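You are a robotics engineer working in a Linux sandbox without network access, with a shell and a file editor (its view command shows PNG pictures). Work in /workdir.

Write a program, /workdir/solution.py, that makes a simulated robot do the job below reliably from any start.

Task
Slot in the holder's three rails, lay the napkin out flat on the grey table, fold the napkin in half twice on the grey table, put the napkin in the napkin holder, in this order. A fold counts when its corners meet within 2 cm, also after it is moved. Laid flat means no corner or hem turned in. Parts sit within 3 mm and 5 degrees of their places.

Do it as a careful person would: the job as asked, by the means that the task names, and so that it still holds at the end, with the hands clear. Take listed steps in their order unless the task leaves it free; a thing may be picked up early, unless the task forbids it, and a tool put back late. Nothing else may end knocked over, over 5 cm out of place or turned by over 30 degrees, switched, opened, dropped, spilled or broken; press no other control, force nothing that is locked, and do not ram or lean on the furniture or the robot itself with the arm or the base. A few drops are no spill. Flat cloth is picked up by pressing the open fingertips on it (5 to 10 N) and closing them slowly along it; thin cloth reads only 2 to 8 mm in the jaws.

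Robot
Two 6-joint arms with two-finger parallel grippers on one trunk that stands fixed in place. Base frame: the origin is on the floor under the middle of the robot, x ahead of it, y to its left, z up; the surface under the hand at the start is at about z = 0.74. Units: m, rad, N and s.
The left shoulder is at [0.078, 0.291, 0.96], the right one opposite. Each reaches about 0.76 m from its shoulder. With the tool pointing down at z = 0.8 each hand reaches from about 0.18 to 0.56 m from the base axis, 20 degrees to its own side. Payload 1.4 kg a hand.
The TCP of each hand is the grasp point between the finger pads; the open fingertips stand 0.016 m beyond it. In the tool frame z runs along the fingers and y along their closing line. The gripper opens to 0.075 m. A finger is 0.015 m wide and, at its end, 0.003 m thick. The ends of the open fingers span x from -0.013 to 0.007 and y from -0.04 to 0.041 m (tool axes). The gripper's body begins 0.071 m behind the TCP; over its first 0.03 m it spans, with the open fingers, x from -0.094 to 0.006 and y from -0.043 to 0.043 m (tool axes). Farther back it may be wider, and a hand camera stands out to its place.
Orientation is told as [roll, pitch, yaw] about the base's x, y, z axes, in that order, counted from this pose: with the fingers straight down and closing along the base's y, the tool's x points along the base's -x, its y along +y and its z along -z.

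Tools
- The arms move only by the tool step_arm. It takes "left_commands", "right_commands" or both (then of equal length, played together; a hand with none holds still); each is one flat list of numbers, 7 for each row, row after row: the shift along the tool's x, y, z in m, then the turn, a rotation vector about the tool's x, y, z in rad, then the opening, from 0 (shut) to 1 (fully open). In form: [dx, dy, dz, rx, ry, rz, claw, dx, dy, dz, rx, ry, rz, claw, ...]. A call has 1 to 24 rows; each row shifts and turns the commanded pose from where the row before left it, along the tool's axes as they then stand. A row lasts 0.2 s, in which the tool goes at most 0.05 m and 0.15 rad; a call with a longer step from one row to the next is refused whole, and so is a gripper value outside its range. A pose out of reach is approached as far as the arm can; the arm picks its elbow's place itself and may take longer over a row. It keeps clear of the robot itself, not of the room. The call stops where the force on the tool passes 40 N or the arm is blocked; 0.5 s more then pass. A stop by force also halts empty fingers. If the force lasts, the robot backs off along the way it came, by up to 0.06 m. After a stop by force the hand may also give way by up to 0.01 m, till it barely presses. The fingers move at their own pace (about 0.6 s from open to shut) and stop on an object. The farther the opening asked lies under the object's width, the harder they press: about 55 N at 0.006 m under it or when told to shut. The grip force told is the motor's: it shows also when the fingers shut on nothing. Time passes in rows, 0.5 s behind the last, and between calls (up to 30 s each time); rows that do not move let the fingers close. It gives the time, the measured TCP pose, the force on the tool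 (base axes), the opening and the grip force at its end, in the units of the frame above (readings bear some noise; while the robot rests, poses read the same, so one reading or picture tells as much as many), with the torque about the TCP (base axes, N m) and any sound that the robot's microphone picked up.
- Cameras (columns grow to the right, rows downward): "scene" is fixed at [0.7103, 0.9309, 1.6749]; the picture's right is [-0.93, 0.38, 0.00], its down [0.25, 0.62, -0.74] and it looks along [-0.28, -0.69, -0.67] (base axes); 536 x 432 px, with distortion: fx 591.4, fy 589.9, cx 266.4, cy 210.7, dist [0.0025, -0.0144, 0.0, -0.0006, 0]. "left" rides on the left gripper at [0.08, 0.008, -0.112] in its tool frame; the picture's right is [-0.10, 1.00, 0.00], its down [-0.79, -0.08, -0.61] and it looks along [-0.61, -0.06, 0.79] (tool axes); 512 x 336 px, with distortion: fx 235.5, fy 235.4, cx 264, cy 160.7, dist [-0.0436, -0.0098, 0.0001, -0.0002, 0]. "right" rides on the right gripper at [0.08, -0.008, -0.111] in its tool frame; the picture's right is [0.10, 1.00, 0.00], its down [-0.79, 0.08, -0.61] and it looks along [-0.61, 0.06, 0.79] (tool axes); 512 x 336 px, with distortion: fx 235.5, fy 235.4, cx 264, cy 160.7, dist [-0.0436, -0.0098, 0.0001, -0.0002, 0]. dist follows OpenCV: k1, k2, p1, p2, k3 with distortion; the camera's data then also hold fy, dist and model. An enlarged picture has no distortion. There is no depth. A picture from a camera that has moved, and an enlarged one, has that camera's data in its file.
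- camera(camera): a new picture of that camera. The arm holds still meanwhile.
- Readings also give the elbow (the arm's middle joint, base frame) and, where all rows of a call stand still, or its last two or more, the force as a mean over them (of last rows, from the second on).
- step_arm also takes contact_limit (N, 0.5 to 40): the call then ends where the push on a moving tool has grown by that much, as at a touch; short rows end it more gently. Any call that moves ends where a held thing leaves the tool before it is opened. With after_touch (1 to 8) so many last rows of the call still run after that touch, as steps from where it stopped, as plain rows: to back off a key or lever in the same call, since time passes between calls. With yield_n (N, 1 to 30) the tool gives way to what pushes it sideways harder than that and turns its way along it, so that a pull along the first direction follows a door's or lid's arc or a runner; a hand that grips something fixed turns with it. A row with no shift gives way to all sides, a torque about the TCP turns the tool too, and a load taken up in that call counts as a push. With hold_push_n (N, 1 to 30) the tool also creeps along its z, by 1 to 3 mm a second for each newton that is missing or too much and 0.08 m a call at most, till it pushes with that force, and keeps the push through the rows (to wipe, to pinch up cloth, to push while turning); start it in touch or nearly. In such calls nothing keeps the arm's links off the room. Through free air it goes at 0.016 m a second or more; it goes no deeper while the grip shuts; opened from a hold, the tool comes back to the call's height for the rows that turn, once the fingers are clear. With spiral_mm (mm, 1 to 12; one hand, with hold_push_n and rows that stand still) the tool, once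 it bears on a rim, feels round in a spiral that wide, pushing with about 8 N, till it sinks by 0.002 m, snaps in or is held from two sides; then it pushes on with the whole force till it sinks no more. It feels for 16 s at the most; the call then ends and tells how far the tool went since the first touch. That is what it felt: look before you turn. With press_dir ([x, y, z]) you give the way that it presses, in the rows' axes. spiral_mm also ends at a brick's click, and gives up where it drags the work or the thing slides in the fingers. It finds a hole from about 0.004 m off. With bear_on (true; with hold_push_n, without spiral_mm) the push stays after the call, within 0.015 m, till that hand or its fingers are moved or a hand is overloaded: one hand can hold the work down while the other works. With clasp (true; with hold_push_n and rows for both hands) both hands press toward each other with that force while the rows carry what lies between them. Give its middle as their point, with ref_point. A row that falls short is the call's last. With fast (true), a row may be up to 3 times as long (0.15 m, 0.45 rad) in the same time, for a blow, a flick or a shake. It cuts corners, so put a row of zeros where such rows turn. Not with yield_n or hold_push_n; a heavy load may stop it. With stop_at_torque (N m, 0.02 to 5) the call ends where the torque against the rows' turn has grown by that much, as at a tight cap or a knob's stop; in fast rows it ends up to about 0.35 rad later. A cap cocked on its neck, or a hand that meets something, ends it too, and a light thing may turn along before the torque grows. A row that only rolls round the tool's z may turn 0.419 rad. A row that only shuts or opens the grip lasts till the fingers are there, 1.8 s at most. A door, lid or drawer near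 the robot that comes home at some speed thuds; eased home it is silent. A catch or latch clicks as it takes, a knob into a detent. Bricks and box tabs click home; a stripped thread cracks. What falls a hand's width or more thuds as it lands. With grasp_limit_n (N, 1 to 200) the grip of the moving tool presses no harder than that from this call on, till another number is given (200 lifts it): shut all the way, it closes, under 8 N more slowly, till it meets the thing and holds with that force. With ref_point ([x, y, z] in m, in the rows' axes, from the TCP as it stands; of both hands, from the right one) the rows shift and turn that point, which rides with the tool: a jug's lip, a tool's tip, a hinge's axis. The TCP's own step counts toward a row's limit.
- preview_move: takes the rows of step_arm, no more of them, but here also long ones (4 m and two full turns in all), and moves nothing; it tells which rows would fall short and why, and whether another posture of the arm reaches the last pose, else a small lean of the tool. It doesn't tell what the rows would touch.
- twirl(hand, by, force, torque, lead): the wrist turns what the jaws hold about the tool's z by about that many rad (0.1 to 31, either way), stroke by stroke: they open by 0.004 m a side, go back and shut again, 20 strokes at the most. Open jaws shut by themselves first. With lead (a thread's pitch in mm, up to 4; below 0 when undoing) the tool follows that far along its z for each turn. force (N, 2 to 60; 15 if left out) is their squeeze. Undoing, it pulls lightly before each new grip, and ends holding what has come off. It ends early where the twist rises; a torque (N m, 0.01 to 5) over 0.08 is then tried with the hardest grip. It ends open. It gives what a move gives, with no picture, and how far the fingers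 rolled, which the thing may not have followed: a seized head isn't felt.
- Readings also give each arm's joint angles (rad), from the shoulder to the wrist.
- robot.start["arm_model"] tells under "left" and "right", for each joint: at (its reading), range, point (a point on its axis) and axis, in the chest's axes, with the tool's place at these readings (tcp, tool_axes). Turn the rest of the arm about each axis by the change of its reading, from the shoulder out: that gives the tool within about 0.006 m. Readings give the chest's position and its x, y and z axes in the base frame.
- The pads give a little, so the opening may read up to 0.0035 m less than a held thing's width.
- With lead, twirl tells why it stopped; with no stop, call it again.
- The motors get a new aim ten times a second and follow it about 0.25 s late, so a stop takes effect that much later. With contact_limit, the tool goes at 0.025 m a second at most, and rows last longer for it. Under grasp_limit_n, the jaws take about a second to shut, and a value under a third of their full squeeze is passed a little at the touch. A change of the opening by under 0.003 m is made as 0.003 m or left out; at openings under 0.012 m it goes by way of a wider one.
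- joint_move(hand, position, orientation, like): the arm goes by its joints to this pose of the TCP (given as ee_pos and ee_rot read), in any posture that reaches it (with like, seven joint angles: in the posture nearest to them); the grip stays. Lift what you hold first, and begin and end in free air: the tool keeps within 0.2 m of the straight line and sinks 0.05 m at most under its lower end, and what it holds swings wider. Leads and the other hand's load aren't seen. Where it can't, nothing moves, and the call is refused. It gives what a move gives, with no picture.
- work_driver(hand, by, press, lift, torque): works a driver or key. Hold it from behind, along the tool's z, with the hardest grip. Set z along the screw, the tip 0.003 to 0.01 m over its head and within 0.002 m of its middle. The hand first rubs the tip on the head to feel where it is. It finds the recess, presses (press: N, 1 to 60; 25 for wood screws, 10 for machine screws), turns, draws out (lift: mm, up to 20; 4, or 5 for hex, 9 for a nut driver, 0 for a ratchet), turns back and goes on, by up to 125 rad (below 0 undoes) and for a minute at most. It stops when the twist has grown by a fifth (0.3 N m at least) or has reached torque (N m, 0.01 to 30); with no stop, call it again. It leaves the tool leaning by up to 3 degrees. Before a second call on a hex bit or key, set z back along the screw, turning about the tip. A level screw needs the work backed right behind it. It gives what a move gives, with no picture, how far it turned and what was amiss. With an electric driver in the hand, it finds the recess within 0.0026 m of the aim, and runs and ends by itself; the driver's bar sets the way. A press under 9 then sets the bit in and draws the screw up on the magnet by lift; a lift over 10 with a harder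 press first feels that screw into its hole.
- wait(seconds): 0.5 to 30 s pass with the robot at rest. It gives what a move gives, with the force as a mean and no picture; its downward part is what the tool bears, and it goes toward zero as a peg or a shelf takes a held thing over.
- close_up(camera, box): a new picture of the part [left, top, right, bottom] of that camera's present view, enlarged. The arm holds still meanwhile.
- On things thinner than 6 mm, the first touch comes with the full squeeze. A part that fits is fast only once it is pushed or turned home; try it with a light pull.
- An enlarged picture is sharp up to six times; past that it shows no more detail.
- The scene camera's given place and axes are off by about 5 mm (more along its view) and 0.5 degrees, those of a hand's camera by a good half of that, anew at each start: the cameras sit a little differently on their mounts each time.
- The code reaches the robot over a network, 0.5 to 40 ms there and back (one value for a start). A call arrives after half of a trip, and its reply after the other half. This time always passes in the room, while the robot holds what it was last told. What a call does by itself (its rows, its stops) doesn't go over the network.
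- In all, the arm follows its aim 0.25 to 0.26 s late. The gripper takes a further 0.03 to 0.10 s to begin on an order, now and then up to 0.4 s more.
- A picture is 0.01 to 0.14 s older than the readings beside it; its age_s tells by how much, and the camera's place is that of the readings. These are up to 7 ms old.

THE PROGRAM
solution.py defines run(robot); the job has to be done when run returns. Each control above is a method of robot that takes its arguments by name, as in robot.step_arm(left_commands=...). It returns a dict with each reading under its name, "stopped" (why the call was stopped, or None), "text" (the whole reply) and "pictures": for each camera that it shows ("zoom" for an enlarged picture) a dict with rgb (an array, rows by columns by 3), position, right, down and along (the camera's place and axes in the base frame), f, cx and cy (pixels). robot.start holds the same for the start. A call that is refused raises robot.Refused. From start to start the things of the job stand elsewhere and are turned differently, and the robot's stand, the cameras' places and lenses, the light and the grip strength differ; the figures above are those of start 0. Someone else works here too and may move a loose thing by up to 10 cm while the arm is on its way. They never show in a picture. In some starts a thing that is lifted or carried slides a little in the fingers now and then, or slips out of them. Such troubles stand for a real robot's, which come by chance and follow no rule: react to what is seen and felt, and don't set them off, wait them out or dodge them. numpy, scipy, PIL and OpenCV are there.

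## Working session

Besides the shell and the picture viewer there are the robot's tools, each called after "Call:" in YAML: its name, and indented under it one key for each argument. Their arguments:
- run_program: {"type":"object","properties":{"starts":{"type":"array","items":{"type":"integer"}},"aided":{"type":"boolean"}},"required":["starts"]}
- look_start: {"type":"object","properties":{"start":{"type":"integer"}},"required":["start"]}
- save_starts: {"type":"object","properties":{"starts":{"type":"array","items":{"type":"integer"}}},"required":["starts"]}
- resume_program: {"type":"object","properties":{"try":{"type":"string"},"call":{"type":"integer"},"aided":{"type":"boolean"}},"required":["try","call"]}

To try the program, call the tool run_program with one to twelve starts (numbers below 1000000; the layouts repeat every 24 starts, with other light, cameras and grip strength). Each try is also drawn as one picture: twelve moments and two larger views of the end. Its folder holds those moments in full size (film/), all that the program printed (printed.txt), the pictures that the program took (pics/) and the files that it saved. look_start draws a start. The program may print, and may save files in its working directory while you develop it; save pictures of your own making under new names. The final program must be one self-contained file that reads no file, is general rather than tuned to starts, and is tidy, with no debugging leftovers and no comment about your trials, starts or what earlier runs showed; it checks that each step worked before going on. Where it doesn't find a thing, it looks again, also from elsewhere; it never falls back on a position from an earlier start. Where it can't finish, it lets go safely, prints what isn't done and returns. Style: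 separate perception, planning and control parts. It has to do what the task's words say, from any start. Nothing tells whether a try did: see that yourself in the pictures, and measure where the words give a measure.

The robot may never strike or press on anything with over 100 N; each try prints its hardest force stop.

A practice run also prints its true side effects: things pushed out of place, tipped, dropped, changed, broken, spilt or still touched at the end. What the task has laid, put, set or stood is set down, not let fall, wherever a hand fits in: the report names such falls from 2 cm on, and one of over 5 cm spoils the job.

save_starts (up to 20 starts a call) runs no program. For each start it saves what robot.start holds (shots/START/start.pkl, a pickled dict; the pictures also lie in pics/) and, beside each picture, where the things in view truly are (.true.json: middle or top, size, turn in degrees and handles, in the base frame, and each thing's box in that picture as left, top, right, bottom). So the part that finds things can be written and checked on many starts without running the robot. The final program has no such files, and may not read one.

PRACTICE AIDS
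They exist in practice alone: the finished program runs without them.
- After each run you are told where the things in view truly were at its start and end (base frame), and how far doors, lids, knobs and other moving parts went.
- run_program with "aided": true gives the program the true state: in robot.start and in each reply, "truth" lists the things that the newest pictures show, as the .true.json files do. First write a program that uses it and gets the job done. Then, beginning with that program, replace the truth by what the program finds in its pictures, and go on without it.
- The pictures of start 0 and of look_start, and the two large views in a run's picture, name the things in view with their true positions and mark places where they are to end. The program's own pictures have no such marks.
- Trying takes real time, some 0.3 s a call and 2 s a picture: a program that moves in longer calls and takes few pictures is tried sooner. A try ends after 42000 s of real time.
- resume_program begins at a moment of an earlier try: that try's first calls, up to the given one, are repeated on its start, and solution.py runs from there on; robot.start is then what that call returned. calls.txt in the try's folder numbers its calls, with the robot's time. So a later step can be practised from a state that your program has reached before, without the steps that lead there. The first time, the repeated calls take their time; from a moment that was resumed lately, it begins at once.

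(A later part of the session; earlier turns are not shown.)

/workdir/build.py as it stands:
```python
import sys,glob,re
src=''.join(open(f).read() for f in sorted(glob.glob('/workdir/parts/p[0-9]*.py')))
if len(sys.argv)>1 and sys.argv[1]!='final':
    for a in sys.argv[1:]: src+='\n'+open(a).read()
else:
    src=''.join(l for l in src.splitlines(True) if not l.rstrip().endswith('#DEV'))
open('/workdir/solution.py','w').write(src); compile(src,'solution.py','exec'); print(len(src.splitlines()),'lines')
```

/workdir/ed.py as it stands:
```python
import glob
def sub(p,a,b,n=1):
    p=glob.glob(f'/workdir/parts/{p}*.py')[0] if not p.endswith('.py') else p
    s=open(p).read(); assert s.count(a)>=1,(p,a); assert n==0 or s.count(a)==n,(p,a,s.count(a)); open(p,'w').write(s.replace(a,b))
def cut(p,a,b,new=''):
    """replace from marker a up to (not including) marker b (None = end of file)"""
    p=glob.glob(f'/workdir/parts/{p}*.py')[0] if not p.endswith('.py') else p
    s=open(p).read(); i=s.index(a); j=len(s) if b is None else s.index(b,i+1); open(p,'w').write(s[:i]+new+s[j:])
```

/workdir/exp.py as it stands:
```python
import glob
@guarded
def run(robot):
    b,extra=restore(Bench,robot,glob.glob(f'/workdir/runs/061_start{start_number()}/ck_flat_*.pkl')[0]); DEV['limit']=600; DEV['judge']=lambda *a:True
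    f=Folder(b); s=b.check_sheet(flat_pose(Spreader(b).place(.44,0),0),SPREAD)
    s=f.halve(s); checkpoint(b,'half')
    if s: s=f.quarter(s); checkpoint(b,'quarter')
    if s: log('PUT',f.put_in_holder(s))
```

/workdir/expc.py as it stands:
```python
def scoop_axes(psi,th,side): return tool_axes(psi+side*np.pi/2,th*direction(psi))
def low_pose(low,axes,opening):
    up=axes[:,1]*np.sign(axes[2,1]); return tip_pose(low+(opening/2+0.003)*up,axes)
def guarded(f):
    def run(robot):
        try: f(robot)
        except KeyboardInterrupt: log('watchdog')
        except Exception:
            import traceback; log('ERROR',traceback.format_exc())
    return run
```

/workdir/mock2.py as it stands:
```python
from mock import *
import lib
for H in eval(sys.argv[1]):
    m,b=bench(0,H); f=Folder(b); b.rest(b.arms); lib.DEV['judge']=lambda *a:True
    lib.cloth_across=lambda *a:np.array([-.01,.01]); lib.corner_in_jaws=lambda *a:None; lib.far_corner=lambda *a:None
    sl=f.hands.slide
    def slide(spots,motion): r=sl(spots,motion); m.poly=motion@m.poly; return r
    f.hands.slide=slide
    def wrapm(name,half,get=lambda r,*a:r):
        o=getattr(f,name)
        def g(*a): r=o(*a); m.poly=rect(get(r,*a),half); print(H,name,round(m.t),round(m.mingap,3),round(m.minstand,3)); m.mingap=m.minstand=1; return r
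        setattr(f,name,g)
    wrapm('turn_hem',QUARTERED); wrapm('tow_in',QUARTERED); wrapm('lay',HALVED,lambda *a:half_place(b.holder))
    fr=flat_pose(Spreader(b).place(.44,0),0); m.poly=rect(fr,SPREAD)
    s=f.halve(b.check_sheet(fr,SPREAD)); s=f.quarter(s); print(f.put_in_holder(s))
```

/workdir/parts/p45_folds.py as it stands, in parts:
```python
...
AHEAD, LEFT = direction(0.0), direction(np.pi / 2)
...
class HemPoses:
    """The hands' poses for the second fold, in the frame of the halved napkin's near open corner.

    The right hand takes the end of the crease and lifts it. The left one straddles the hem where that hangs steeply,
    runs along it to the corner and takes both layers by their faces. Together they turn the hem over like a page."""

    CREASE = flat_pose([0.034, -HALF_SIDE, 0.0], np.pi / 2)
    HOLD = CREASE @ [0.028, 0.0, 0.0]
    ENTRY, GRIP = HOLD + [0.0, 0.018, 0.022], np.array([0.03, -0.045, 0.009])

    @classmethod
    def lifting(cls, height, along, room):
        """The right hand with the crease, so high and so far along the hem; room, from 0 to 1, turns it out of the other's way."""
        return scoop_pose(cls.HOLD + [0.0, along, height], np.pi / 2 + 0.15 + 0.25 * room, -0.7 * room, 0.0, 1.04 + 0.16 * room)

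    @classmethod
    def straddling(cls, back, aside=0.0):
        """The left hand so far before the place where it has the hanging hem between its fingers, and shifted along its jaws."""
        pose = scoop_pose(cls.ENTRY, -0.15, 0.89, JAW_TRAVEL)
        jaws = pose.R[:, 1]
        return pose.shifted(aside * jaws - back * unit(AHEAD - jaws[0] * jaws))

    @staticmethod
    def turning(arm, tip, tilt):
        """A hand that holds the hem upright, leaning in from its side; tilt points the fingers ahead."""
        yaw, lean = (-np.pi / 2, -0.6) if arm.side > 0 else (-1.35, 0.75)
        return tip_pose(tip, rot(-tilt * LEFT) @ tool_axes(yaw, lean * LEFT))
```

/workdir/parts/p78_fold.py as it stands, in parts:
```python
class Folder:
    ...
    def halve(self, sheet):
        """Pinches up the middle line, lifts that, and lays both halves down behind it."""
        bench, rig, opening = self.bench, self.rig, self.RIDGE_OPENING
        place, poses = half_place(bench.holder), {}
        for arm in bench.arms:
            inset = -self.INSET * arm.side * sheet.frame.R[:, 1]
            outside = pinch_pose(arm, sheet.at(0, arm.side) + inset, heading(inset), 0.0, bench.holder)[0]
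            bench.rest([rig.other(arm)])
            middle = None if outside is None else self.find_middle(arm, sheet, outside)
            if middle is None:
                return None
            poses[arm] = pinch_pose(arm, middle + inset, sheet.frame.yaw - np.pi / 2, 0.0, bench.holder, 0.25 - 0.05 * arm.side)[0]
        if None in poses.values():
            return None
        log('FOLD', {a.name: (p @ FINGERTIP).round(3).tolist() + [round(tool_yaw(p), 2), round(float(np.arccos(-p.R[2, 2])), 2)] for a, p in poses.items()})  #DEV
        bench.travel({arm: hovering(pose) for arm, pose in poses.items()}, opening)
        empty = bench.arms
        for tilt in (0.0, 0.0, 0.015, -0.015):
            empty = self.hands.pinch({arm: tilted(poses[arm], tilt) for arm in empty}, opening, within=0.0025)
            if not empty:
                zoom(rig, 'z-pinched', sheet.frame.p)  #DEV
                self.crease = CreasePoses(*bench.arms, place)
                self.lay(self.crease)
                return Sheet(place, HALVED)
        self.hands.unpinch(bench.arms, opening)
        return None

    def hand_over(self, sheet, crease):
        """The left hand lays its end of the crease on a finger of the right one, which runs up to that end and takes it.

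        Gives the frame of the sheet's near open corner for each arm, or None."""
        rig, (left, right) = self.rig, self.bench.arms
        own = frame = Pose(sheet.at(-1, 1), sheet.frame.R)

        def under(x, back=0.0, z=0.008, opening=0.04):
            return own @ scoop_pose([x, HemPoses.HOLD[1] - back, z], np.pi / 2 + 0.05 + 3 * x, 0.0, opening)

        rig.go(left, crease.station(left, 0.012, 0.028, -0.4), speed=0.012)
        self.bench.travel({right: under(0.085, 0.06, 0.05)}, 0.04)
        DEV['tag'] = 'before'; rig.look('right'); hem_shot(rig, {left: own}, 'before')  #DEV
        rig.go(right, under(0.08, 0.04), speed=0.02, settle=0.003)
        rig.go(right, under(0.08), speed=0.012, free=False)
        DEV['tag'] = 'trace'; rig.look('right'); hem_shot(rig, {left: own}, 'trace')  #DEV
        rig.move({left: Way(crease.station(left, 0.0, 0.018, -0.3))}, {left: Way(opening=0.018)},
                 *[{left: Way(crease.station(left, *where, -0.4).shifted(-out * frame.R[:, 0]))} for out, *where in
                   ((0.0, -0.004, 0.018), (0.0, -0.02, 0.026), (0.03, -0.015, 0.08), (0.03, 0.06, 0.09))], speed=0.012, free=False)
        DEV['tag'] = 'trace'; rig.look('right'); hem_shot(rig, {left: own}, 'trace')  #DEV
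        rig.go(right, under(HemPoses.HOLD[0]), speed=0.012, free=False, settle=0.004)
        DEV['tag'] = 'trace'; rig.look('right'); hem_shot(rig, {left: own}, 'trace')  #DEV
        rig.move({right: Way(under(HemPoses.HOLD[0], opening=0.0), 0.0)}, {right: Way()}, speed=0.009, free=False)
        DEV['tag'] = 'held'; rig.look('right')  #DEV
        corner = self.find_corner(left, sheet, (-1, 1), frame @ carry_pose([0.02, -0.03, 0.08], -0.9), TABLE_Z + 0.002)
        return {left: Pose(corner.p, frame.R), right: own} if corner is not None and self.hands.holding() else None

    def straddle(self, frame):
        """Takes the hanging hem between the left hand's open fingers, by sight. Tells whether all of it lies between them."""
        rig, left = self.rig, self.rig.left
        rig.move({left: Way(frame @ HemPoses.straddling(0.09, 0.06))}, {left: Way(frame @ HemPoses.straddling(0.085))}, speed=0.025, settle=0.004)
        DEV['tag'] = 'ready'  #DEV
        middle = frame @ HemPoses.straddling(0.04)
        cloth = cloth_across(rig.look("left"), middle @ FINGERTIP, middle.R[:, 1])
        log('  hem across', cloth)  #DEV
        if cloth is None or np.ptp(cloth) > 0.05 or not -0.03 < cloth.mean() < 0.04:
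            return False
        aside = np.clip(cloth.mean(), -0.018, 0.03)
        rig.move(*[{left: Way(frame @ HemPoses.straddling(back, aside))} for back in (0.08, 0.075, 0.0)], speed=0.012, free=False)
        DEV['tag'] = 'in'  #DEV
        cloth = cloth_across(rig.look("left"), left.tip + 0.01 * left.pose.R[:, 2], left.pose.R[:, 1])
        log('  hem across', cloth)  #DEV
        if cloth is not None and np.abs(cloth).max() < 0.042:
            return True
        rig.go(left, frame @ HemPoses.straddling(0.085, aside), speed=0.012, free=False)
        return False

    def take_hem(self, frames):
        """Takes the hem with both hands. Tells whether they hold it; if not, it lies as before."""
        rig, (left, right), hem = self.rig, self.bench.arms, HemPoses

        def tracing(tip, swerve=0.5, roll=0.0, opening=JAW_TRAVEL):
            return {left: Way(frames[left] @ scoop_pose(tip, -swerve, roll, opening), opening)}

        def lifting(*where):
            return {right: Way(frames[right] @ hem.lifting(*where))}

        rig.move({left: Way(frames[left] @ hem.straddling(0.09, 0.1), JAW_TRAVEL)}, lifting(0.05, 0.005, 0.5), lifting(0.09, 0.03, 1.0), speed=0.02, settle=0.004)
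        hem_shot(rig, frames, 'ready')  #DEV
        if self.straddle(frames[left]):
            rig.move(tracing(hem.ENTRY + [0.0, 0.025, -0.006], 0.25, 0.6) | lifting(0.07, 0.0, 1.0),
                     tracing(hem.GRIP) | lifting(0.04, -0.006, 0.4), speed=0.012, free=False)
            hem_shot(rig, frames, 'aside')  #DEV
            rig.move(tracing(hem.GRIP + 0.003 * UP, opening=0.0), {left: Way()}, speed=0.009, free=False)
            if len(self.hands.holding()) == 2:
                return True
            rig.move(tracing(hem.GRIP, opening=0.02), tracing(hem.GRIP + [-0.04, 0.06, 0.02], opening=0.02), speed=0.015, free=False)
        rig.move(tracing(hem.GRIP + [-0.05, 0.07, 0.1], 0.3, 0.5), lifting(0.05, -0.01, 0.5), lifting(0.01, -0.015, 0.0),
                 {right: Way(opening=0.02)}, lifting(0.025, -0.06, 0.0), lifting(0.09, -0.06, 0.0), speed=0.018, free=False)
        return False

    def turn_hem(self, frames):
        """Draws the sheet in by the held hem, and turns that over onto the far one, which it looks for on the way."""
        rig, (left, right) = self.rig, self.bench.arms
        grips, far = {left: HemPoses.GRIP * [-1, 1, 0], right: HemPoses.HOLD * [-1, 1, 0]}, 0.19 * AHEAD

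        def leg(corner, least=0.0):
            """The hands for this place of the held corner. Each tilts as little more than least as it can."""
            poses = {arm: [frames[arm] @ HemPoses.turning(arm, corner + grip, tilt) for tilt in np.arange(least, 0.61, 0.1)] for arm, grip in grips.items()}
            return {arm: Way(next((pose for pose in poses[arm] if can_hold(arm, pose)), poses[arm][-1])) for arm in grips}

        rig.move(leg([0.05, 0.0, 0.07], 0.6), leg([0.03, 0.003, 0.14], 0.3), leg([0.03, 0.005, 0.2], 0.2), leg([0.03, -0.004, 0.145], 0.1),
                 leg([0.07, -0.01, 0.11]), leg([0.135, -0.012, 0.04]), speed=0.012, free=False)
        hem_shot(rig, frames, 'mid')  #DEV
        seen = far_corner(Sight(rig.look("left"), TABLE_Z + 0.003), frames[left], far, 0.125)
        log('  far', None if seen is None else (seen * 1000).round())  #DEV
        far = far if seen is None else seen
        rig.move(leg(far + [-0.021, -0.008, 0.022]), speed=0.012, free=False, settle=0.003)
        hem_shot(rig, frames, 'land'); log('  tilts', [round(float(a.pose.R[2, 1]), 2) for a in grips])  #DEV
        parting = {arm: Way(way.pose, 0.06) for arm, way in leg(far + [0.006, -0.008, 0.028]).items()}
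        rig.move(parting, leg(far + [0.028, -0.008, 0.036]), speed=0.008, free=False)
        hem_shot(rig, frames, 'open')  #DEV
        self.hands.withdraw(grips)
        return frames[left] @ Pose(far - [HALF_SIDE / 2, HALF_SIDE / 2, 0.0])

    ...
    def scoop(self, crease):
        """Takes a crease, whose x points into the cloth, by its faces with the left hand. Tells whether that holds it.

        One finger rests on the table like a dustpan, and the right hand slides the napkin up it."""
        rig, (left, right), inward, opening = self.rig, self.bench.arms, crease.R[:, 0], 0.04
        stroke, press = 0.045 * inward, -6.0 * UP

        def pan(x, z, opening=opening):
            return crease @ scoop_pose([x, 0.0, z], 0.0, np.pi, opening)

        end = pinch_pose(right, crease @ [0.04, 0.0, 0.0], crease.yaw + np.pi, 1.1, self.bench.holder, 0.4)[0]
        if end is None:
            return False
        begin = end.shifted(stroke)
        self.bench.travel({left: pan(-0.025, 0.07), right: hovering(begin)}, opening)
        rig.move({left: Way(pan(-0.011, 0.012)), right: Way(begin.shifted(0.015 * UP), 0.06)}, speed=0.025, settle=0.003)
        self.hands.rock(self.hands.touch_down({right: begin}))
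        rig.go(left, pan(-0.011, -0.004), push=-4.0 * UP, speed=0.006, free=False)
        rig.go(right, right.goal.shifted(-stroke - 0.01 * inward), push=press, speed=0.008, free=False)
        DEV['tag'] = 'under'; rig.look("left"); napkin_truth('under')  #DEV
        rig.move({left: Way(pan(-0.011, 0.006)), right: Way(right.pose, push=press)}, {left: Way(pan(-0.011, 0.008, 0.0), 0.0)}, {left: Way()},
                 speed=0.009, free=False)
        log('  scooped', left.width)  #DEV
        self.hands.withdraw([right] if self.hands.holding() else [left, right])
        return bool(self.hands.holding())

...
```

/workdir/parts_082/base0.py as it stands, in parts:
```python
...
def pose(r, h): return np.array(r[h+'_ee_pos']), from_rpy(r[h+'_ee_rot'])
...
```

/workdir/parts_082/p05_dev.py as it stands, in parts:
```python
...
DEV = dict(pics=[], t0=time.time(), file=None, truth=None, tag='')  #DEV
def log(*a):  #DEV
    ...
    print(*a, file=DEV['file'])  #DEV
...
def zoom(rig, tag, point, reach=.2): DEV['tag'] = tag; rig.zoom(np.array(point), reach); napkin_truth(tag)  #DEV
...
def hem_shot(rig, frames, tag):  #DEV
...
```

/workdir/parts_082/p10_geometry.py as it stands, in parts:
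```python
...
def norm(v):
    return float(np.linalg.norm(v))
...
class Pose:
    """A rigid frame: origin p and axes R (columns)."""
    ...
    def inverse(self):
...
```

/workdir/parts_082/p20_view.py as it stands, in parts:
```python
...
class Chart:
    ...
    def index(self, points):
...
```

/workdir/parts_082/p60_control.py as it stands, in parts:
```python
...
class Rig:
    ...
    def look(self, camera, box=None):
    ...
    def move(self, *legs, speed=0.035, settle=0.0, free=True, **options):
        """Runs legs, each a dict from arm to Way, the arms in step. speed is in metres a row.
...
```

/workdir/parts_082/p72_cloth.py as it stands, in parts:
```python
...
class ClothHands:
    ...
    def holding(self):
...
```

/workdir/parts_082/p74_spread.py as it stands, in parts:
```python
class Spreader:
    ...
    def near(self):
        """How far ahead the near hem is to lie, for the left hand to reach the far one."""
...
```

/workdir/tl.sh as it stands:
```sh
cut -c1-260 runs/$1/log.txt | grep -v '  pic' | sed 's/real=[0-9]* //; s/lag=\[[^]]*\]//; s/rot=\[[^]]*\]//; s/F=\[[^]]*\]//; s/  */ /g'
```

View /workdir/view/a.png

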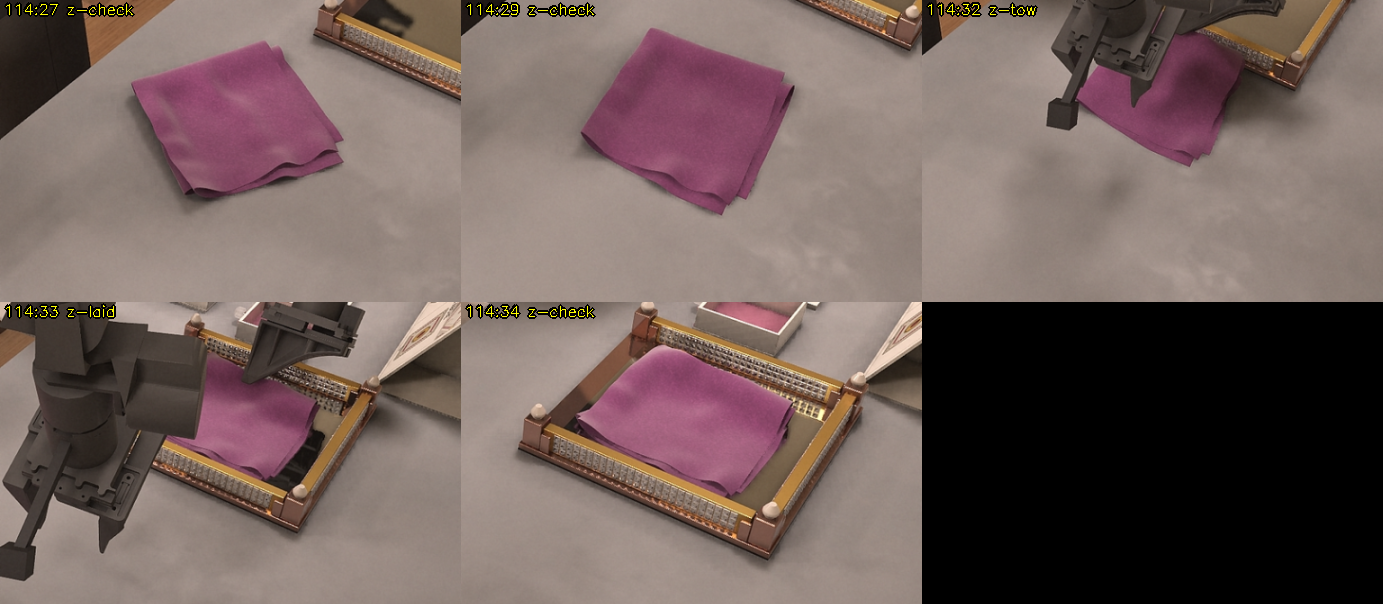

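```bash
cd /workdir && cat > ly.py <<'E'
import sys,glob,re,ast,numpy as np
# per stage: layers 2,3,4 (bottom to top of the quarter) relative to layer 1, in the sheet frame
for g in sys.argv[1:]:
  for d in sorted(glob.glob('runs/'+g)):
    o=None; out=[]; n4=0; laid=0
    for l in open(d+'/log.txt'):
        if l.startswith('SHEET') and o is not None: m=re.findall(r'\[([^\]]*)\]',l); out.append('{'+'x'.join(m[1].replace('.','').split())+' r'+m[2].split()[0][:-1]+'}') if m[2].split() else 0
        if l.startswith(('  scooped','  far')): out.append(' '.join(l.split()))
        if l.startswith(('ERROR','HALT','Traceback')): out.append(l[:80])
        if not l.startswith('NAPKIN'): continue
        tag=l.split()[1]; c=np.array(ast.literal_eval(l[l.index('[['):l.index(']]')+2]))[:,:2].astype(float)
        def fr(y): return c[o]@np.array([[np.cos(y),-np.sin(y)],[np.sin(y),np.cos(y)]])
        f=lambda v:','.join(str(int(round(x))) for x in v)
        mx=int(np.linalg.norm(c[:,None]-c[None],axis=-1).max())
        if tag=='z-pinched':
            far=np.argsort(c[:,1])[:2]; near=np.argsort(c[:,1])[2:]; far=far[np.argsort(c[far,0])]; near=near[np.argsort(c[near,0])]; o=[far[0],far[1],near[1],near[0]]; n4=laid=0
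            out.append('\n  pinch L%d R%d'%(np.linalg.norm(c[o[2]]-c[o[3]]),np.linalg.norm(c[o[0]]-c[o[1]])))
        elif o is None: continue
        elif tag in('z-before','z-ready','z-mid','check2') or tag=='z-laid' and not laid: p=fr(-.55); out.append(f'{tag[2:]} F{f(p[1]-p[0])} N{f(p[2]-p[3])}'); laid=1
        elif tag in('check4','under','z-tow','z-shut'):
            p=fr(-.55 if not n4 else -1.53); out.append(('\n    ' if tag in('check4',) and not n4 else '')+f'{tag} '+' '.join(f(q-p[0]) for q in p[1:])+f' ={mx}'); n4+=1
    print(d[5:],' | '.join(out))
E
python ly.py '08[0-4]*'; python - <<'E'
from ed import *
sub('p78',"""        DEV['tag'] = 'trace'; rig.look('right'); hem_shot(rig, {left: own}, 'trace')  #DEV
        rig.move({left""","        rig.move({left")
sub('p78',"; hem_shot(rig, {left: own}, 'trace')","",2)
sub('p78',"        DEV['tag'] = 'held'; rig.look('right')  #DEV\n","")
sub('p78',"        log('  scooped', left.width)  #DEV","        log('  scooped', left.width); zoom(rig, 'z-shut', crease.p)  #DEV")
sub('p78',"zoom(rig, 'z-pinched', sheet.frame.p)","zoom(rig, 'z-pinched', sheet.frame.p); DEV['tag'] = 'pinched'; rig.look('left'); rig.look('right')")
E
python build.py expc.py exp.py
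```

```text
080_start114 
  pinch L297 R292 | laid F3,-3 N4,1 | eck2 F3,-3 N4,1 | {334x166 r4} | scooped 0.0 -44.0 | eck2 F2,-3 N3,2 | {335x165 r7} | scooped 0.0 -47.0 | eck2 F2,-3 N4,1 | {335x165 r6} | scooped 0.0 -48.0 | eck2 F2,-3 N4,1 | {336x165 r9} | scooped 0.0 -47.0 | eck2 F2,-3 N4,1 | {334x165 r6}
081_start114 
  pinch L298 R293 | laid F1,0 N3,2 | eck2 F1,0 N3,2 | {334x166 r4} | scooped right 0.0 -37.0 | eck2 F-1,-2 N5,-2 | {335x164 r4} | eck2 F-1,-2 N5,-2 | {334x165 r4} | scooped right 0.0017 -38.0 | ready F-1,-2 N1,-24 | mid F-1,0 N-1,-24 | far [170. -22. 0.] | 
    check4 -2,0 2,-7 0,17 =23 | {172x174 r18} | check4 -2,0 4,-6 -1,19 =25 | {171x172 r13} | scooped left 0.0086 -44.0 | z-tow -4,0 -3,-1 -24,30 =38 | check4 -2,-1 -6,-9 -19,27 =37 | {179x176 r14}
082_start114 
  pinch L296 R292 | laid F2,-1 N3,1 | eck2 F1,-2 N3,1 | {334x166 r4} | under 1,-2 -323,-32 -327,-33 =329 | scooped right 0.0 -34.0 | eck2 F2,-1 N4,1 | {335x165 r5} | under 1,1 -154,-285 -155,-288 =328 | scooped right 0.002 -36.0 | ready F1,-2 N2,-27 | mid F-1,-1 N-5,-26 | far [160. -14. 0.] | check4 -1,-1 25,10 4,12 =28 | {180x166 r15} | check4 -1,0 30,-10 23,12 =32 | {176x166 r12} | under -1,0 30,-10 26,13 =32 | scooped left 0.002 -44.0 | z-tow -1,0 17,-8 10,18 =26 | check4 -4,0 2,-5 0,23 =28 | {173x171 r18}
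083_start114 
  pinch L297 R291 | laid F2,-1 N3,1
084_start114 
  pinch L298 R283 | laid F13,27 N-3,-1 | before F8,18 N-4,0 | ready F-2,20 N-4,1 | mid F-4,18 N3,-4 | far [154. -1. 0.] | 
    check4 -4,21 21,7 8,8 =28 | {182x166 r17} | check4 -7,19 19,9 7,9 =28 | {180x174 r16} | under -7,20 19,9 7,10 =28 | scooped 0.0023 | z-tow -13,25 14,13 1,16 =28 | check4 -36,36 -16,26 -28,30 =50 | {178x172 r19}
2672 lines
```

Call:
resume_program:
  try: "061_start114"
  call: 238
  aided: true

```text
start 114: the program ran to its end; ended at 496 s after 104 calls; force stops 0; side effects: none; picture: runs/085_start114/film.png
truly, at the start (base frame, m): rhinestone rail middle [0.264, 0.147, 0.752], turned 85.0 degrees; rhinestone rail middle [0.327, 0.24, 0.752], turned 79.0 degrees; rhinestone rail middle [0.381, 0.214, 0.752], turned -87.0 degrees; napkin middle [0.458, -0.144, 0.755], its own corners [[0.508, -0.11, 0.741], [0.546, -0.179, 0.751], [0.445, -0.303, 0.741], [0.383, -0.041, 0.741]], 37% lying open; grey table top [0.595, -0.07, 0.74], turned -90.0 degrees; napkin holder top [0.54, 0.205, 0.748], turned -90.0 degrees; napkin holder middle [0.54, 0.205, 0.766], turned -90.0 degrees; little drawer middle [0.344, 0.455, 0.755], turned -90.0 degrees; little drawer middle [0.499, 0.415, 0.755], turned -90.0 degrees; little drawer middle [0.344, 0.58, 0.755], turned -90.0 degrees; chest top middle [0.505, 0.558, 0.755], turned -90.0 degrees
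truly, at the end (base frame, m): rhinestone rail middle [0.539, 0.091, 0.76], turned -180.0 degrees; rhinestone rail middle [0.538, 0.321, 0.76], turned -180.0 degrees; rhinestone rail middle [0.654, 0.206, 0.76], turned -90.0 degrees; napkin middle [0.548, 0.214, 0.751], its own corners [[0.633, 0.123, 0.749], [0.621, 0.152, 0.749], [0.62, 0.149, 0.749], [0.631, 0.119, 0.749]], 28% lying open; grey table top [0.595, -0.07, 0.74], turned -90.0 degrees; napkin holder top [0.54, 0.206, 0.748], turned -90.0 degrees; little drawer middle [0.344, 0.455, 0.755], turned -90.0 degrees; little drawer middle [0.344, 0.58, 0.755], turned -90.0 degrees; little drawer middle [0.499, 0.415, 0.755], turned -90.0 degrees; red tape gun middle [0.449, -0.576, 0.769], turned 10.0 degrees; chest top middle [0.505, 0.558, 0.755], turned -90.0 degrees; napkin holder middle [0.54, 0.206, 0.766], turned -90.0 degrees; brown carton left bottom flap middle [0.358, -0.765, 0.748], turned to 0.0 degrees (shut 90.0, open 0.0); chest base middle [0.495, 0.73, 0.812], turned -90.0 degrees; brown carton left wall middle [0.445, -0.765, 0.748], turned to 2.0 degrees (shut 90.0, open 0.0); brown carton front bottom flap middle [0.354, -0.79, 0.742], turned to 0.0 degrees (shut 90.0, open 0.0)
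truly, parts that move: brown carton left bottom flap turns from 90 (shut) to 0 (open) degrees: 0 at the start, 0 to 0 on the way, 0 at the end; brown carton left wall turns from 90 (shut) to 0 (open) degrees: 2 at the start, 2 to 2 on the way, 2 at the end; brown carton front bottom flap turns from 90 (shut) to 0 (open) degrees: 0 at the start, 0 to 0 on the way, 0 at the end
```

Call:
resume_program:
  try: "061_start123"
  call: 246
  aided: true

```text
start 123: the program ran to its end; ended at 451 s after 57 calls; force stops 0; side effects: none; picture: runs/086_start123/film.png
truly, at the start (base frame, m): rhinestone rail middle [0.255, 0.262, 0.752], turned -94.0 degrees; rhinestone rail middle [0.207, 0.322, 0.752], turned 90.0 degrees; rhinestone rail middle [0.297, 0.345, 0.752], turned 89.0 degrees; napkin middle [0.425, -0.049, 0.754], its own corners [[0.468, -0.017, 0.741], [0.518, -0.084, 0.741], [0.45, -0.183, 0.741], [0.315, 0.034, 0.741]], 36% lying open; grey table top [0.545, 0.03, 0.74], turned -90.0 degrees; napkin holder top [0.49, 0.305, 0.748], turned -90.0 degrees; napkin holder middle [0.49, 0.305, 0.766], turned -90.0 degrees; little drawer middle [0.294, 0.555, 0.755], turned -90.0 degrees; little drawer middle [0.449, 0.515, 0.755], turned -90.0 degrees
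truly, at the end (base frame, m): rhinestone rail middle [0.489, 0.42, 0.76], turned 0.0 degrees; rhinestone rail middle [0.489, 0.191, 0.76], turned 0.0 degrees; rhinestone rail middle [0.605, 0.307, 0.76], turned -90.0 degrees; napkin middle [0.465, -0.12, 0.742], its own corners [[0.352, 0.025, 0.741], [0.649, -0.133, 0.741], [0.649, -0.14, 0.742], [0.356, 0.026, 0.742]], 51% lying open; grey table top [0.545, 0.03, 0.74], turned -90.0 degrees; napkin holder top [0.49, 0.305, 0.748], turned -90.0 degrees; napkin holder middle [0.49, 0.305, 0.766], turned -90.0 degrees; red tape gun middle [0.399, -0.476, 0.769], turned 10.0 degrees
truly, parts that move: brown carton left bottom flap turns from 90 (shut) to 0 (open) degrees: 0 at the start, 0 to 0 on the way, 0 at the end; brown carton left wall turns from 90 (shut) to 0 (open) degrees: 2 at the start, 2 to 2 on the way, 2 at the end; brown carton front bottom flap turns from 90 (shut) to 0 (open) degrees: 0 at the start, 0 to 0 on the way, 0 at the end; brown carton left top flap turns from 90 (shut) to 0 (open) degrees: 0 at the start, 0 to 0 on the way, 0 at the end; brown carton front top flap turns from 90 (shut) to 0 (open) degrees: 0 at the start, 0 to 0 on the way, 0 at the end
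```

Call:
resume_program:
  try: "061_start117"
  call: 417
  aided: true

```text
start 117: the program ran to its end; ended at 691 s after 59 calls; force stops 0; side effects: none; picture: runs/087_start117/film.png
truly, at the start (base frame, m): rhinestone rail middle [0.302, 0.084, 0.752], turned 91.0 degrees; rhinestone rail middle [0.333, 0.155, 0.752], turned -90.0 degrees; rhinestone rail middle [0.378, 0.103, 0.752], turned 93.0 degrees; napkin middle [0.406, -0.194, 0.757], its own corners [[0.448, -0.162, 0.741], [0.479, -0.184, 0.766], [0.408, -0.353, 0.741], [0.323, -0.108, 0.741]], 34% lying open; grey table top [0.595, -0.12, 0.74], turned -90.0 degrees; napkin holder top [0.54, 0.155, 0.748], turned -90.0 degrees; napkin holder middle [0.54, 0.155, 0.766], turned -90.0 degrees; little drawer middle [0.344, 0.405, 0.755], turned -90.0 degrees; little drawer middle [0.499, 0.365, 0.755], turned -90.0 degrees
truly, at the end (base frame, m): rhinestone rail middle [0.654, 0.157, 0.76], turned 90.0 degrees; rhinestone rail middle [0.537, 0.271, 0.76], turned 0.0 degrees; rhinestone rail middle [0.54, 0.041, 0.76], turned -180.0 degrees; napkin middle [0.458, -0.152, 0.743], its own corners [[0.35, -0.006, 0.741], [0.639, -0.173, 0.742], [0.641, -0.179, 0.741], [0.348, -0.007, 0.741]], 50% lying open; grey table top [0.595, -0.12, 0.74], turned -90.0 degrees; napkin holder top [0.538, 0.156, 0.748], turned -90.0 degrees; napkin holder middle [0.538, 0.156, 0.766], turned -90.0 degrees; little drawer middle [0.499, 0.365, 0.755], turned -90.0 degrees; little drawer middle [0.344, 0.405, 0.755], turned -90.0 degrees; red tape gun middle [0.449, -0.626, 0.769], turned 10.0 degrees
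```

```bash
cd /workdir; python ly.py '08[5-7]*'; python sv.py '08[5-7]*' scene z-before,z-ready,z-land,z-check 7 0.42
```

```text
085_start114 
  pinch L296 R293 | laid F3,-1 N5,5 | before F2,0 N5,5 | ready F3,1 N5,5 | mid F2,-1 N3,2 | far [152. -22. 0.] | 
    check4 2,-1 37,3 33,4 =37 | {192x168 r11} | check4 2,0 36,10 32,10 =37 | {189x166 r9} | under 3,0 37,9 33,11 =38 | scooped 0.0026 | z-shut 3,0 37,9 33,10 =38 | z-tow 3,0 37,15 34,15 =39 | check4 3,-1 33,9 29,11 =34 | {190x167 r15}
086_start123 
  pinch L294 R290 | laid F4,-6 N2,2 | before F4,-6 N3,3 | ready F3,-5 N3,1
087_start117 
  pinch L289 R293 | laid F-4,3 N0,2 | before F-4,2 N0,2 | ready F-4,3 N1,3
13
```

View /workdir/view/a.png

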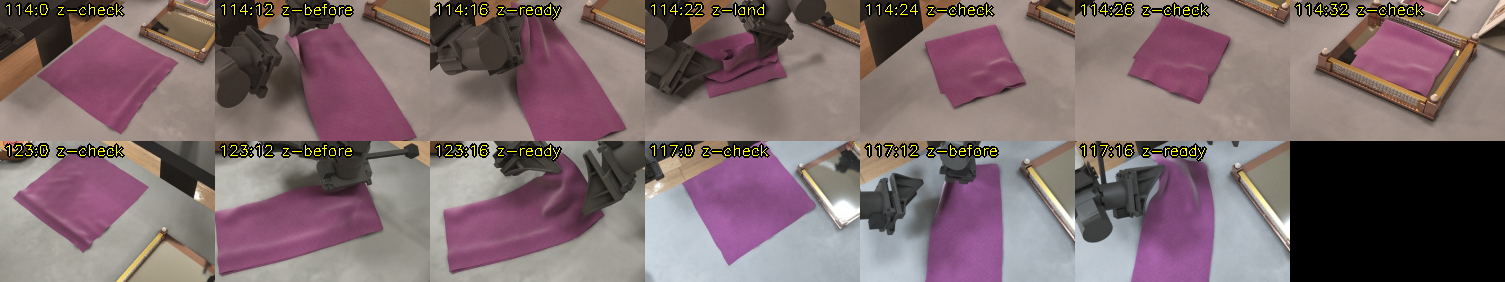

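```bash
cd /workdir && for r in 085_start114 086_start123 087_start117; do echo $r; sh tl.sh $r | grep 'HEM\|hem across\|corner left (-1, 1)\|tilts\|UNREACH\|TEXT\|CHECKP' | cut -c1-200; done; python sv.py '08[5-7]*' left,right trace,ready,in,mid 5 0.6
```

```text
085_start114
CHECKPOINT half call 271
HEM before 0.0017 0.0409 [[-10, -4, 1], [328, 1, 1], [330, 1, 1], [-5, 0, 4], [21, -132, 26], [82, -187, 69]]
 corner left (-1, 1) 132 [-10.6 -2.5 0. ] 0.04
HEM ready 0.0729 0.002 [[-26, -9, 17], [310, 1, 1], [313, 1, 1], [-20, -5, 16], [14, 13, 122], [48, -101, 92]]
 hem across [0.003 0.023]
 hem across [-0.034 0.008]
HEM aside 0.0729 0.002 [[-11, -6, 39], [305, 2, 1], [307, 3, 1], [-7, -5, 38], [47, -56, 41], [42, -140, 43]]
HEM mid 0.002 0.002 [[106, -18, 91], [149, -26, 1], [151, -28, 1], [109, -16, 85], [109, -60, 44], [110, -145, 40]]
HEM land 0.002 0.002 [[100, -34, 67], [158, -36, 1], [160, -36, 2], [105, -32, 61], [102, -78, 21], [105, -164, 22]]
 tilts [-0.0, 0.51]
HEM open 0.0604 0.0597 [[180, -33, 29], [157, -36, 1], [159, -37, 1], [181, -37, 29], [148, -75, 31], [158, -163, 36]]
CHECKPOINT quarter call 307
086_start123
CHECKPOINT half call 278
HEM before 0.0017 0.0408 [[2, 0, 1], [340, 3, 1], [343, -3, 2], [5, 3, 2], [20, -130, 28], [81, -186, 68]]
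 corner left (-1, 1) 128 [-6. -4.6 0. ] 0.026
HEM ready 0.0728 0.002 [[-20, -30, 1], [309, 7, 1], [312, 2, 2], [-17, -29, 4], [13, 12, 120], [41, -100, 93]]
 hem across [-0.009 0.03 ]
 hem across [-0.061 0.018]
CHECKPOINT quarter call 303
087_start117
CHECKPOINT half call 453
HEM before 0.0022 0.0408 [[-21, 2, 1], [313, 12, 2], [317, 9, 1], [-21, 0, 1], [25, -134, 33], [83, -185, 68]]
 corner left (-1, 1) 144 [-11.9 10.8 0. ] 0.002
HEM ready 0.0732 0.0016 [[-28, -22, 1], [303, -9, 2], [307, -12, 1], [-29, -25, 1], [13, 14, 124], [46, -117, 92]]
 hem across [-0.024 0.023]
 hem across [-0.045 0.026]
CHECKPOINT quarter call 476
13
```

View /workdir/view/a.png

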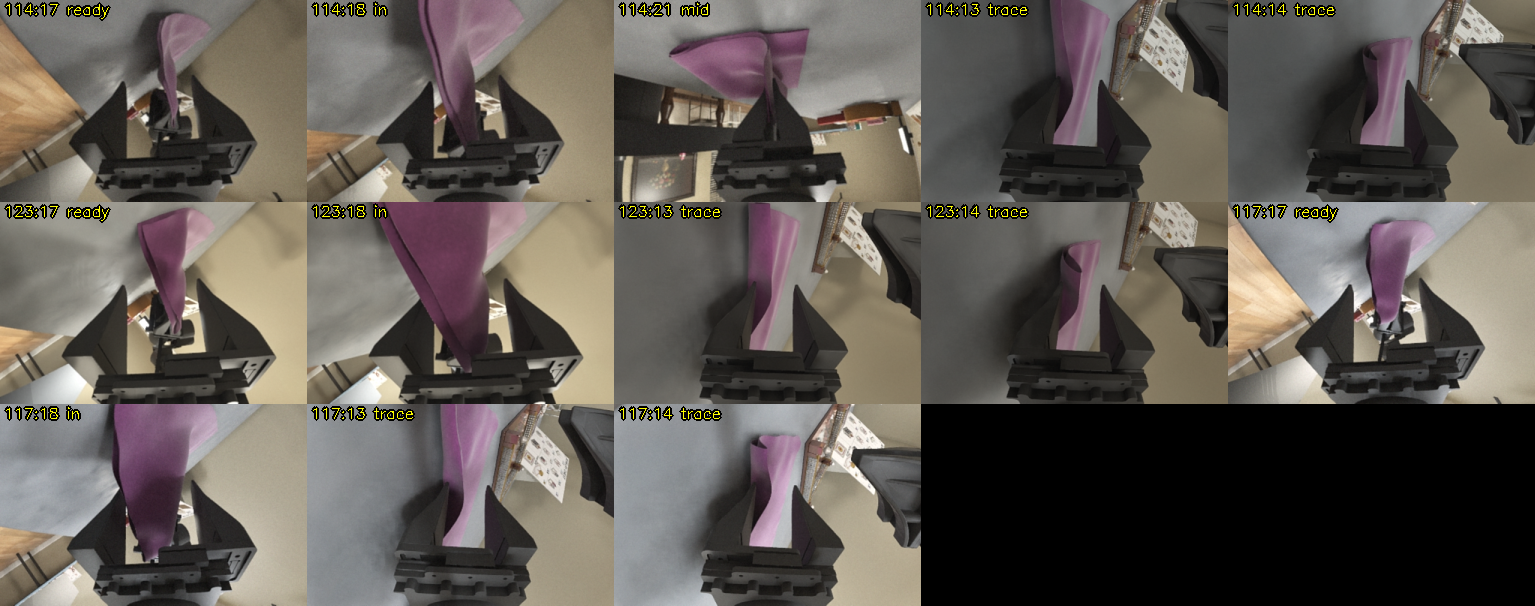

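```bash
cd /workdir && cat > e.py <<'E'
from ed import *
sub('p78',"left.tip + 0.01 * left.pose.R[:, 2], left.pose.R[:, 1])","left.tip - 0.018 * left.pose.R[:, 2], left.pose.R[:, 1])")
sub('p45',"np.array([0.03, -0.045, 0.009])","np.array([0.024, -0.045, 0.009])")
cut('p78',"        grips, far = {left","        def leg(","""        frame, far = frames[right], 0.16 * AHEAD
        beside = (frame.inverse() @ frames[left].p)[1]
        grips = {left: np.array([-0.035, HemPoses.GRIP[1], 0.0]), right: HemPoses.HOLD * [-1, 1, 0] - beside * LEFT}
        frame = frame @ Pose(beside * LEFT)
        frames = {left: frame}  #DEV

""")
sub('p78',"frames[arm] @ HemPoses.turning","frame @ HemPoses.turning")
sub('p78',"leg([0.07, -0.01, 0.11]), leg([0.135, -0.012, 0.04])","leg([0.065, -0.01, 0.105]), leg([0.105, -0.014, 0.055])")
sub('p78',"TABLE_Z + 0.003), frames[left], far, 0.125)","TABLE_Z + 0.003), frame, far, 0.11)")
sub('p78',"far + [-0.021, -0.008, 0.022]","far + [-0.017, -0.008, 0.022]")
sub('p78',"return frames[left] @ Pose(far","return frame @ Pose(far")
sub('p78',"hem_shot(rig, frames, 'land');","hem_shot(rig, frames, 'land'); rig.look('left');")
sub('p78',"            hem_shot(rig, frames, 'aside')  #DEV\n","")
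sub('p78',"""            if len(self.hands.holding()) == 2:
                return True""","""            hem_shot(rig, frames, 'aside'); rig.look('right')  #DEV
            if len(self.hands.holding()) == 2:
                return True""")
sub('p78',"; DEV['tag'] = 'pinched'; rig.look('left'); rig.look('right')","")
sub('p78',"; zoom(rig, 'z-shut', crease.p)","")
E
python e.py; python build.py expc.py exp.py; python mock2.py '[(.49,.105)]' | grep '^(\|Error\|UNREA'
```

```text
2676 lines
(0.49, 0.105) lay 58 0.068 0.047
(0.49, 0.105) turn_hem 109 0.003 0.036
(0.49, 0.105) tow_in 162 -0.007 0.082
```

Call:
resume_program:
  try: "061_start117"
  call: 417
  aided: true

```text
start 117: the program ran to its end; ended at 676 s after 52 calls; force stops 0; side effects: napkin is still touched; picture: runs/088_start117/film.png
truly, at the start (base frame, m): rhinestone rail middle [0.302, 0.084, 0.752], turned 91.0 degrees; rhinestone rail middle [0.333, 0.155, 0.752], turned -90.0 degrees; rhinestone rail middle [0.378, 0.103, 0.752], turned 93.0 degrees; napkin middle [0.406, -0.194, 0.757], its own corners [[0.448, -0.162, 0.741], [0.479, -0.184, 0.766], [0.408, -0.353, 0.741], [0.323, -0.108, 0.741]], 34% lying open; grey table top [0.595, -0.12, 0.74], turned -90.0 degrees; napkin holder top [0.54, 0.155, 0.748], turned -90.0 degrees; napkin holder middle [0.54, 0.155, 0.766], turned -90.0 degrees; little drawer middle [0.344, 0.405, 0.755], turned -90.0 degrees; little drawer middle [0.499, 0.365, 0.755], turned -90.0 degrees
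truly, at the end (base frame, m): rhinestone rail middle [0.654, 0.157, 0.76], turned 90.0 degrees; rhinestone rail middle [0.537, 0.271, 0.76], turned 0.0 degrees; rhinestone rail middle [0.54, 0.041, 0.76], turned -180.0 degrees; napkin middle [0.49, -0.16, 0.742], its own corners [[0.391, -0.004, 0.741], [0.67, -0.186, 0.742], [0.672, -0.192, 0.741], [0.393, -0.005, 0.741]], 49% lying open; grey table top [0.595, -0.12, 0.74], turned -90.0 degrees; napkin holder top [0.538, 0.156, 0.748], turned -90.0 degrees; napkin holder middle [0.538, 0.156, 0.766], turned -90.0 degrees; little drawer middle [0.499, 0.365, 0.755], turned -90.0 degrees
```

Call:
resume_program:
  try: "061_start123"
  call: 246
  aided: true

```text
start 123: the program ran to its end; ended at 535 s after 103 calls; force stops 0; side effects: none; picture: runs/089_start123/film.png
truly, at the start (base frame, m): rhinestone rail middle [0.255, 0.262, 0.752], turned -94.0 degrees; rhinestone rail middle [0.207, 0.322, 0.752], turned 90.0 degrees; rhinestone rail middle [0.297, 0.345, 0.752], turned 89.0 degrees; napkin middle [0.425, -0.049, 0.754], its own corners [[0.468, -0.017, 0.741], [0.518, -0.084, 0.741], [0.45, -0.183, 0.741], [0.315, 0.034, 0.741]], 36% lying open; grey table top [0.545, 0.03, 0.74], turned -90.0 degrees; napkin holder top [0.49, 0.305, 0.748], turned -90.0 degrees; napkin holder middle [0.49, 0.305, 0.766], turned -90.0 degrees; little drawer middle [0.294, 0.555, 0.755], turned -90.0 degrees; little drawer middle [0.449, 0.515, 0.755], turned -90.0 degrees
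truly, at the end (base frame, m): rhinestone rail middle [0.489, 0.42, 0.76], turned 0.0 degrees; rhinestone rail middle [0.489, 0.191, 0.76], turned 0.0 degrees; rhinestone rail middle [0.605, 0.307, 0.76], turned -90.0 degrees; napkin middle [0.486, 0.284, 0.752], its own corners [[0.567, 0.221, 0.75], [0.572, 0.21, 0.749], [0.566, 0.203, 0.75], [0.54, 0.195, 0.776]], 27% lying open; grey table top [0.545, 0.03, 0.74], turned -90.0 degrees; napkin holder top [0.49, 0.305, 0.748], turned -90.0 degrees; red tape gun middle [0.399, -0.476, 0.769], turned 10.0 degrees; little drawer middle [0.294, 0.555, 0.755], turned -90.0 degrees; little drawer middle [0.449, 0.515, 0.755], turned -90.0 degrees; napkin holder middle [0.49, 0.305, 0.766], turned -90.0 degrees; brown carton left bottom flap middle [0.308, -0.665, 0.748], turned to 0.0 degrees (shut 90.0, open 0.0); brown carton left wall middle [0.395, -0.665, 0.748], turned to 2.0 degrees (shut 90.0, open 0.0); brown carton front bottom flap middle [0.304, -0.69, 0.742], turned to 0.0 degrees (shut 90.0, open 0.0); brown carton middle [0.395, -0.69, 0.742], turned -90.0 degrees; brown carton left top flap middle [0.482, -0.665, 0.748], turned to 0.0 degrees (shut 90.0, open 0.0); brown carton front top flap middle [0.486, -0.69, 0.742], turned to 0.0 degrees (shut 90.0, open 0.0)
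truly, parts that move: brown carton left bottom flap turns from 90 (shut) to 0 (open) degrees: 0 at the start, 0 to 0 on the way, 0 at the end; brown carton left wall turns from 90 (shut) to 0 (open) degrees: 2 at the start, 2 to 2 on the way, 2 at the end; brown carton front bottom flap turns from 90 (shut) to 0 (open) degrees: 0 at the start, 0 to 0 on the way, 0 at the end; brown carton left top flap turns from 90 (shut) to 0 (open) degrees: 0 at the start, 0 to 0 on the way, 0 at the end; brown carton front top flap turns from 90 (shut) to 0 (open) degrees: 0 at the start, 0 to 0 on the way, 0 at the end
```

Call:
resume_program:
  try: "061_start114"
  call: 238
  aided: true

```text
start 114: the program ran to its end; ended at 494 s after 104 calls; force stops 0; side effects: none; picture: runs/090_start114/film.png
truly, at the start (base frame, m): rhinestone rail middle [0.264, 0.147, 0.752], turned 85.0 degrees; rhinestone rail middle [0.327, 0.24, 0.752], turned 79.0 degrees; rhinestone rail middle [0.381, 0.214, 0.752], turned -87.0 degrees; napkin middle [0.458, -0.144, 0.755], its own corners [[0.508, -0.11, 0.741], [0.546, -0.179, 0.751], [0.445, -0.303, 0.741], [0.383, -0.041, 0.741]], 37% lying open; grey table top [0.595, -0.07, 0.74], turned -90.0 degrees; napkin holder top [0.54, 0.205, 0.748], turned -90.0 degrees; napkin holder middle [0.54, 0.205, 0.766], turned -90.0 degrees; little drawer middle [0.344, 0.455, 0.755], turned -90.0 degrees; little drawer middle [0.499, 0.415, 0.755], turned -90.0 degrees; little drawer middle [0.344, 0.58, 0.755], turned -90.0 degrees; chest top middle [0.505, 0.558, 0.755], turned -90.0 degrees
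truly, at the end (base frame, m): rhinestone rail middle [0.539, 0.091, 0.76], turned -180.0 degrees; rhinestone rail middle [0.538, 0.321, 0.76], turned -180.0 degrees; rhinestone rail middle [0.654, 0.206, 0.76], turned -90.0 degrees; napkin middle [0.527, 0.186, 0.755], its own corners [[0.621, 0.126, 0.749], [0.582, 0.098, 0.767], [0.577, 0.098, 0.771], [0.58, 0.136, 0.752]], 26% lying open; grey table top [0.595, -0.07, 0.74], turned -90.0 degrees; napkin holder top [0.54, 0.206, 0.748], turned -90.0 degrees; little drawer middle [0.344, 0.455, 0.755], turned -90.0 degrees; little drawer middle [0.344, 0.58, 0.755], turned -90.0 degrees; little drawer middle [0.499, 0.415, 0.755], turned -90.0 degrees; red tape gun middle [0.449, -0.576, 0.769], turned 10.0 degrees; chest top middle [0.505, 0.558, 0.755], turned -90.0 degrees; napkin holder middle [0.54, 0.206, 0.766], turned -90.0 degrees; brown carton left bottom flap middle [0.358, -0.765, 0.748], turned to 0.0 degrees (shut 90.0, open 0.0); chest base middle [0.495, 0.73, 0.812], turned -90.0 degrees; brown carton left wall middle [0.445, -0.765, 0.748], turned to 2.0 degrees (shut 90.0, open 0.0); brown carton front bottom flap middle [0.354, -0.79, 0.742], turned to 0.0 degrees (shut 90.0, open 0.0)
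truly, parts that move: brown carton left bottom flap turns from 90 (shut) to 0 (open) degrees: 0 at the start, 0 to 0 on the way, 0 at the end; brown carton left wall turns from 90 (shut) to 0 (open) degrees: 2 at the start, 2 to 2 on the way, 2 at the end; brown carton front bottom flap turns from 90 (shut) to 0 (open) degrees: 0 at the start, 0 to 0 on the way, 0 at the end
```

```bash
cd /workdir; python ly.py '08[89]*' '090*'; for r in runs/08[89]* runs/090*; do echo $r; grep 'HEM [amlo]\|hem across\|tilts\|UNREACH\|TEXT' $r/log.txt | cut -c1-200; done; python sv.py '08[89]*,090*' scene,left,right aside,mid,z-land,land,z-open,z-check 9 0.36
```

```text
088_start117 
  pinch L290 R293 | laid F-5,2 N-1,0 | before F-5,3 N-1,0
089_start123 
  pinch L295 R286 | laid F4,-8 N3,4 | before F4,-7 N2,4 | ready F5,-8 N4,3 | mid F6,-7 N2,5 | far [157. -16. 0.] | 
    check4 6,-4 36,-20 -32,-21 =67 | {167x178 r23} | check4 6,-6 31,-26 -35,-14 =66 | {168x174 r24} | under 6,-6 31,-26 -36,-13 =67 | scooped 0.0105 | z-tow 6,-7 27,-30 -10,-4 =45 | check4 7,-6 14,-33 -11,-5 =37 | {172x170 r12}
090_start114 
  pinch L299 R289 | laid F4,-8 N6,5 | before F4,-8 N6,5 | ready F4,-8 N6,3 | mid F6,-7 N1,2 | far [145. -6. 0.] | 
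    check4 5,-5 -29,-4 -69,-5 =74 | {159x166 r7} | check4 5,-4 16,-23 -32,-4 =51 | {156x167 r8} | under 5,-4 -25,-14 -40,-2 =45 | scooped 0.0017 | z-tow 4,-5 -40,-7 -48,27 =60 | check4 0,-5 -38,0 -26,40 =52 | {166x173 r21}
runs/088_start117
runs/089_start123
  hem across [0.    0.006]
  hem across [-0.02   0.001]
HEM aside 0.002 0.0017 [[-9, -6, 41], [310, -2, 1], [314, -9, 2], [-7, -5, 42], [24, -46, 14], [34, -144, 42]]
HEM mid 0.002 0.0017 [[75, -19, 107], [152, 0, 1], [158, -7, 2], [77, -15, 104], [73, -61, 60], [70, -151, 53]]
HEM land 0.002 0.0017 [[104, -31, 66], [133, 1, 1], [140, -4, 4], [105, -27, 63], [104, -69, 20], [106, -161, 21]]
  tilts [0.0, 0.68]
HEM open 0.0598 0.0595 [[131, -28, 44], [133, 1, 1], [139, -4, 3], [168, -20, 3], [148, -69, 30], [152, -162, 36]]
runs/090_start114
  hem across [-0.003  0.018]
  hem across [-0.022  0.008]
HEM aside 0.002 0.002 [[-27, -16, 44], [297, -9, 1], [301, -16, 2], [-21, -16, 44], [22, -45, 13], [38, -140, 45]]
HEM mid 0.002 0.002 [[68, -32, 111], [136, -8, 1], [142, -15, 2], [69, -30, 107], [68, -61, 58], [71, -148, 55]]
HEM land 0.002 0.002 [[96, -28, 75], [136, -7, 1], [141, -14, 1], [96, -27, 72], [94, -61, 23], [94, -147, 24]]
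  tilts [0.0, 0.68]
HEM open 0.0597 0.0604 [[131, -29, 51], [136, -7, 1], [141, -12, 1], [133, -22, 35], [133, -58, 31], [144, -148, 42]]
21
```

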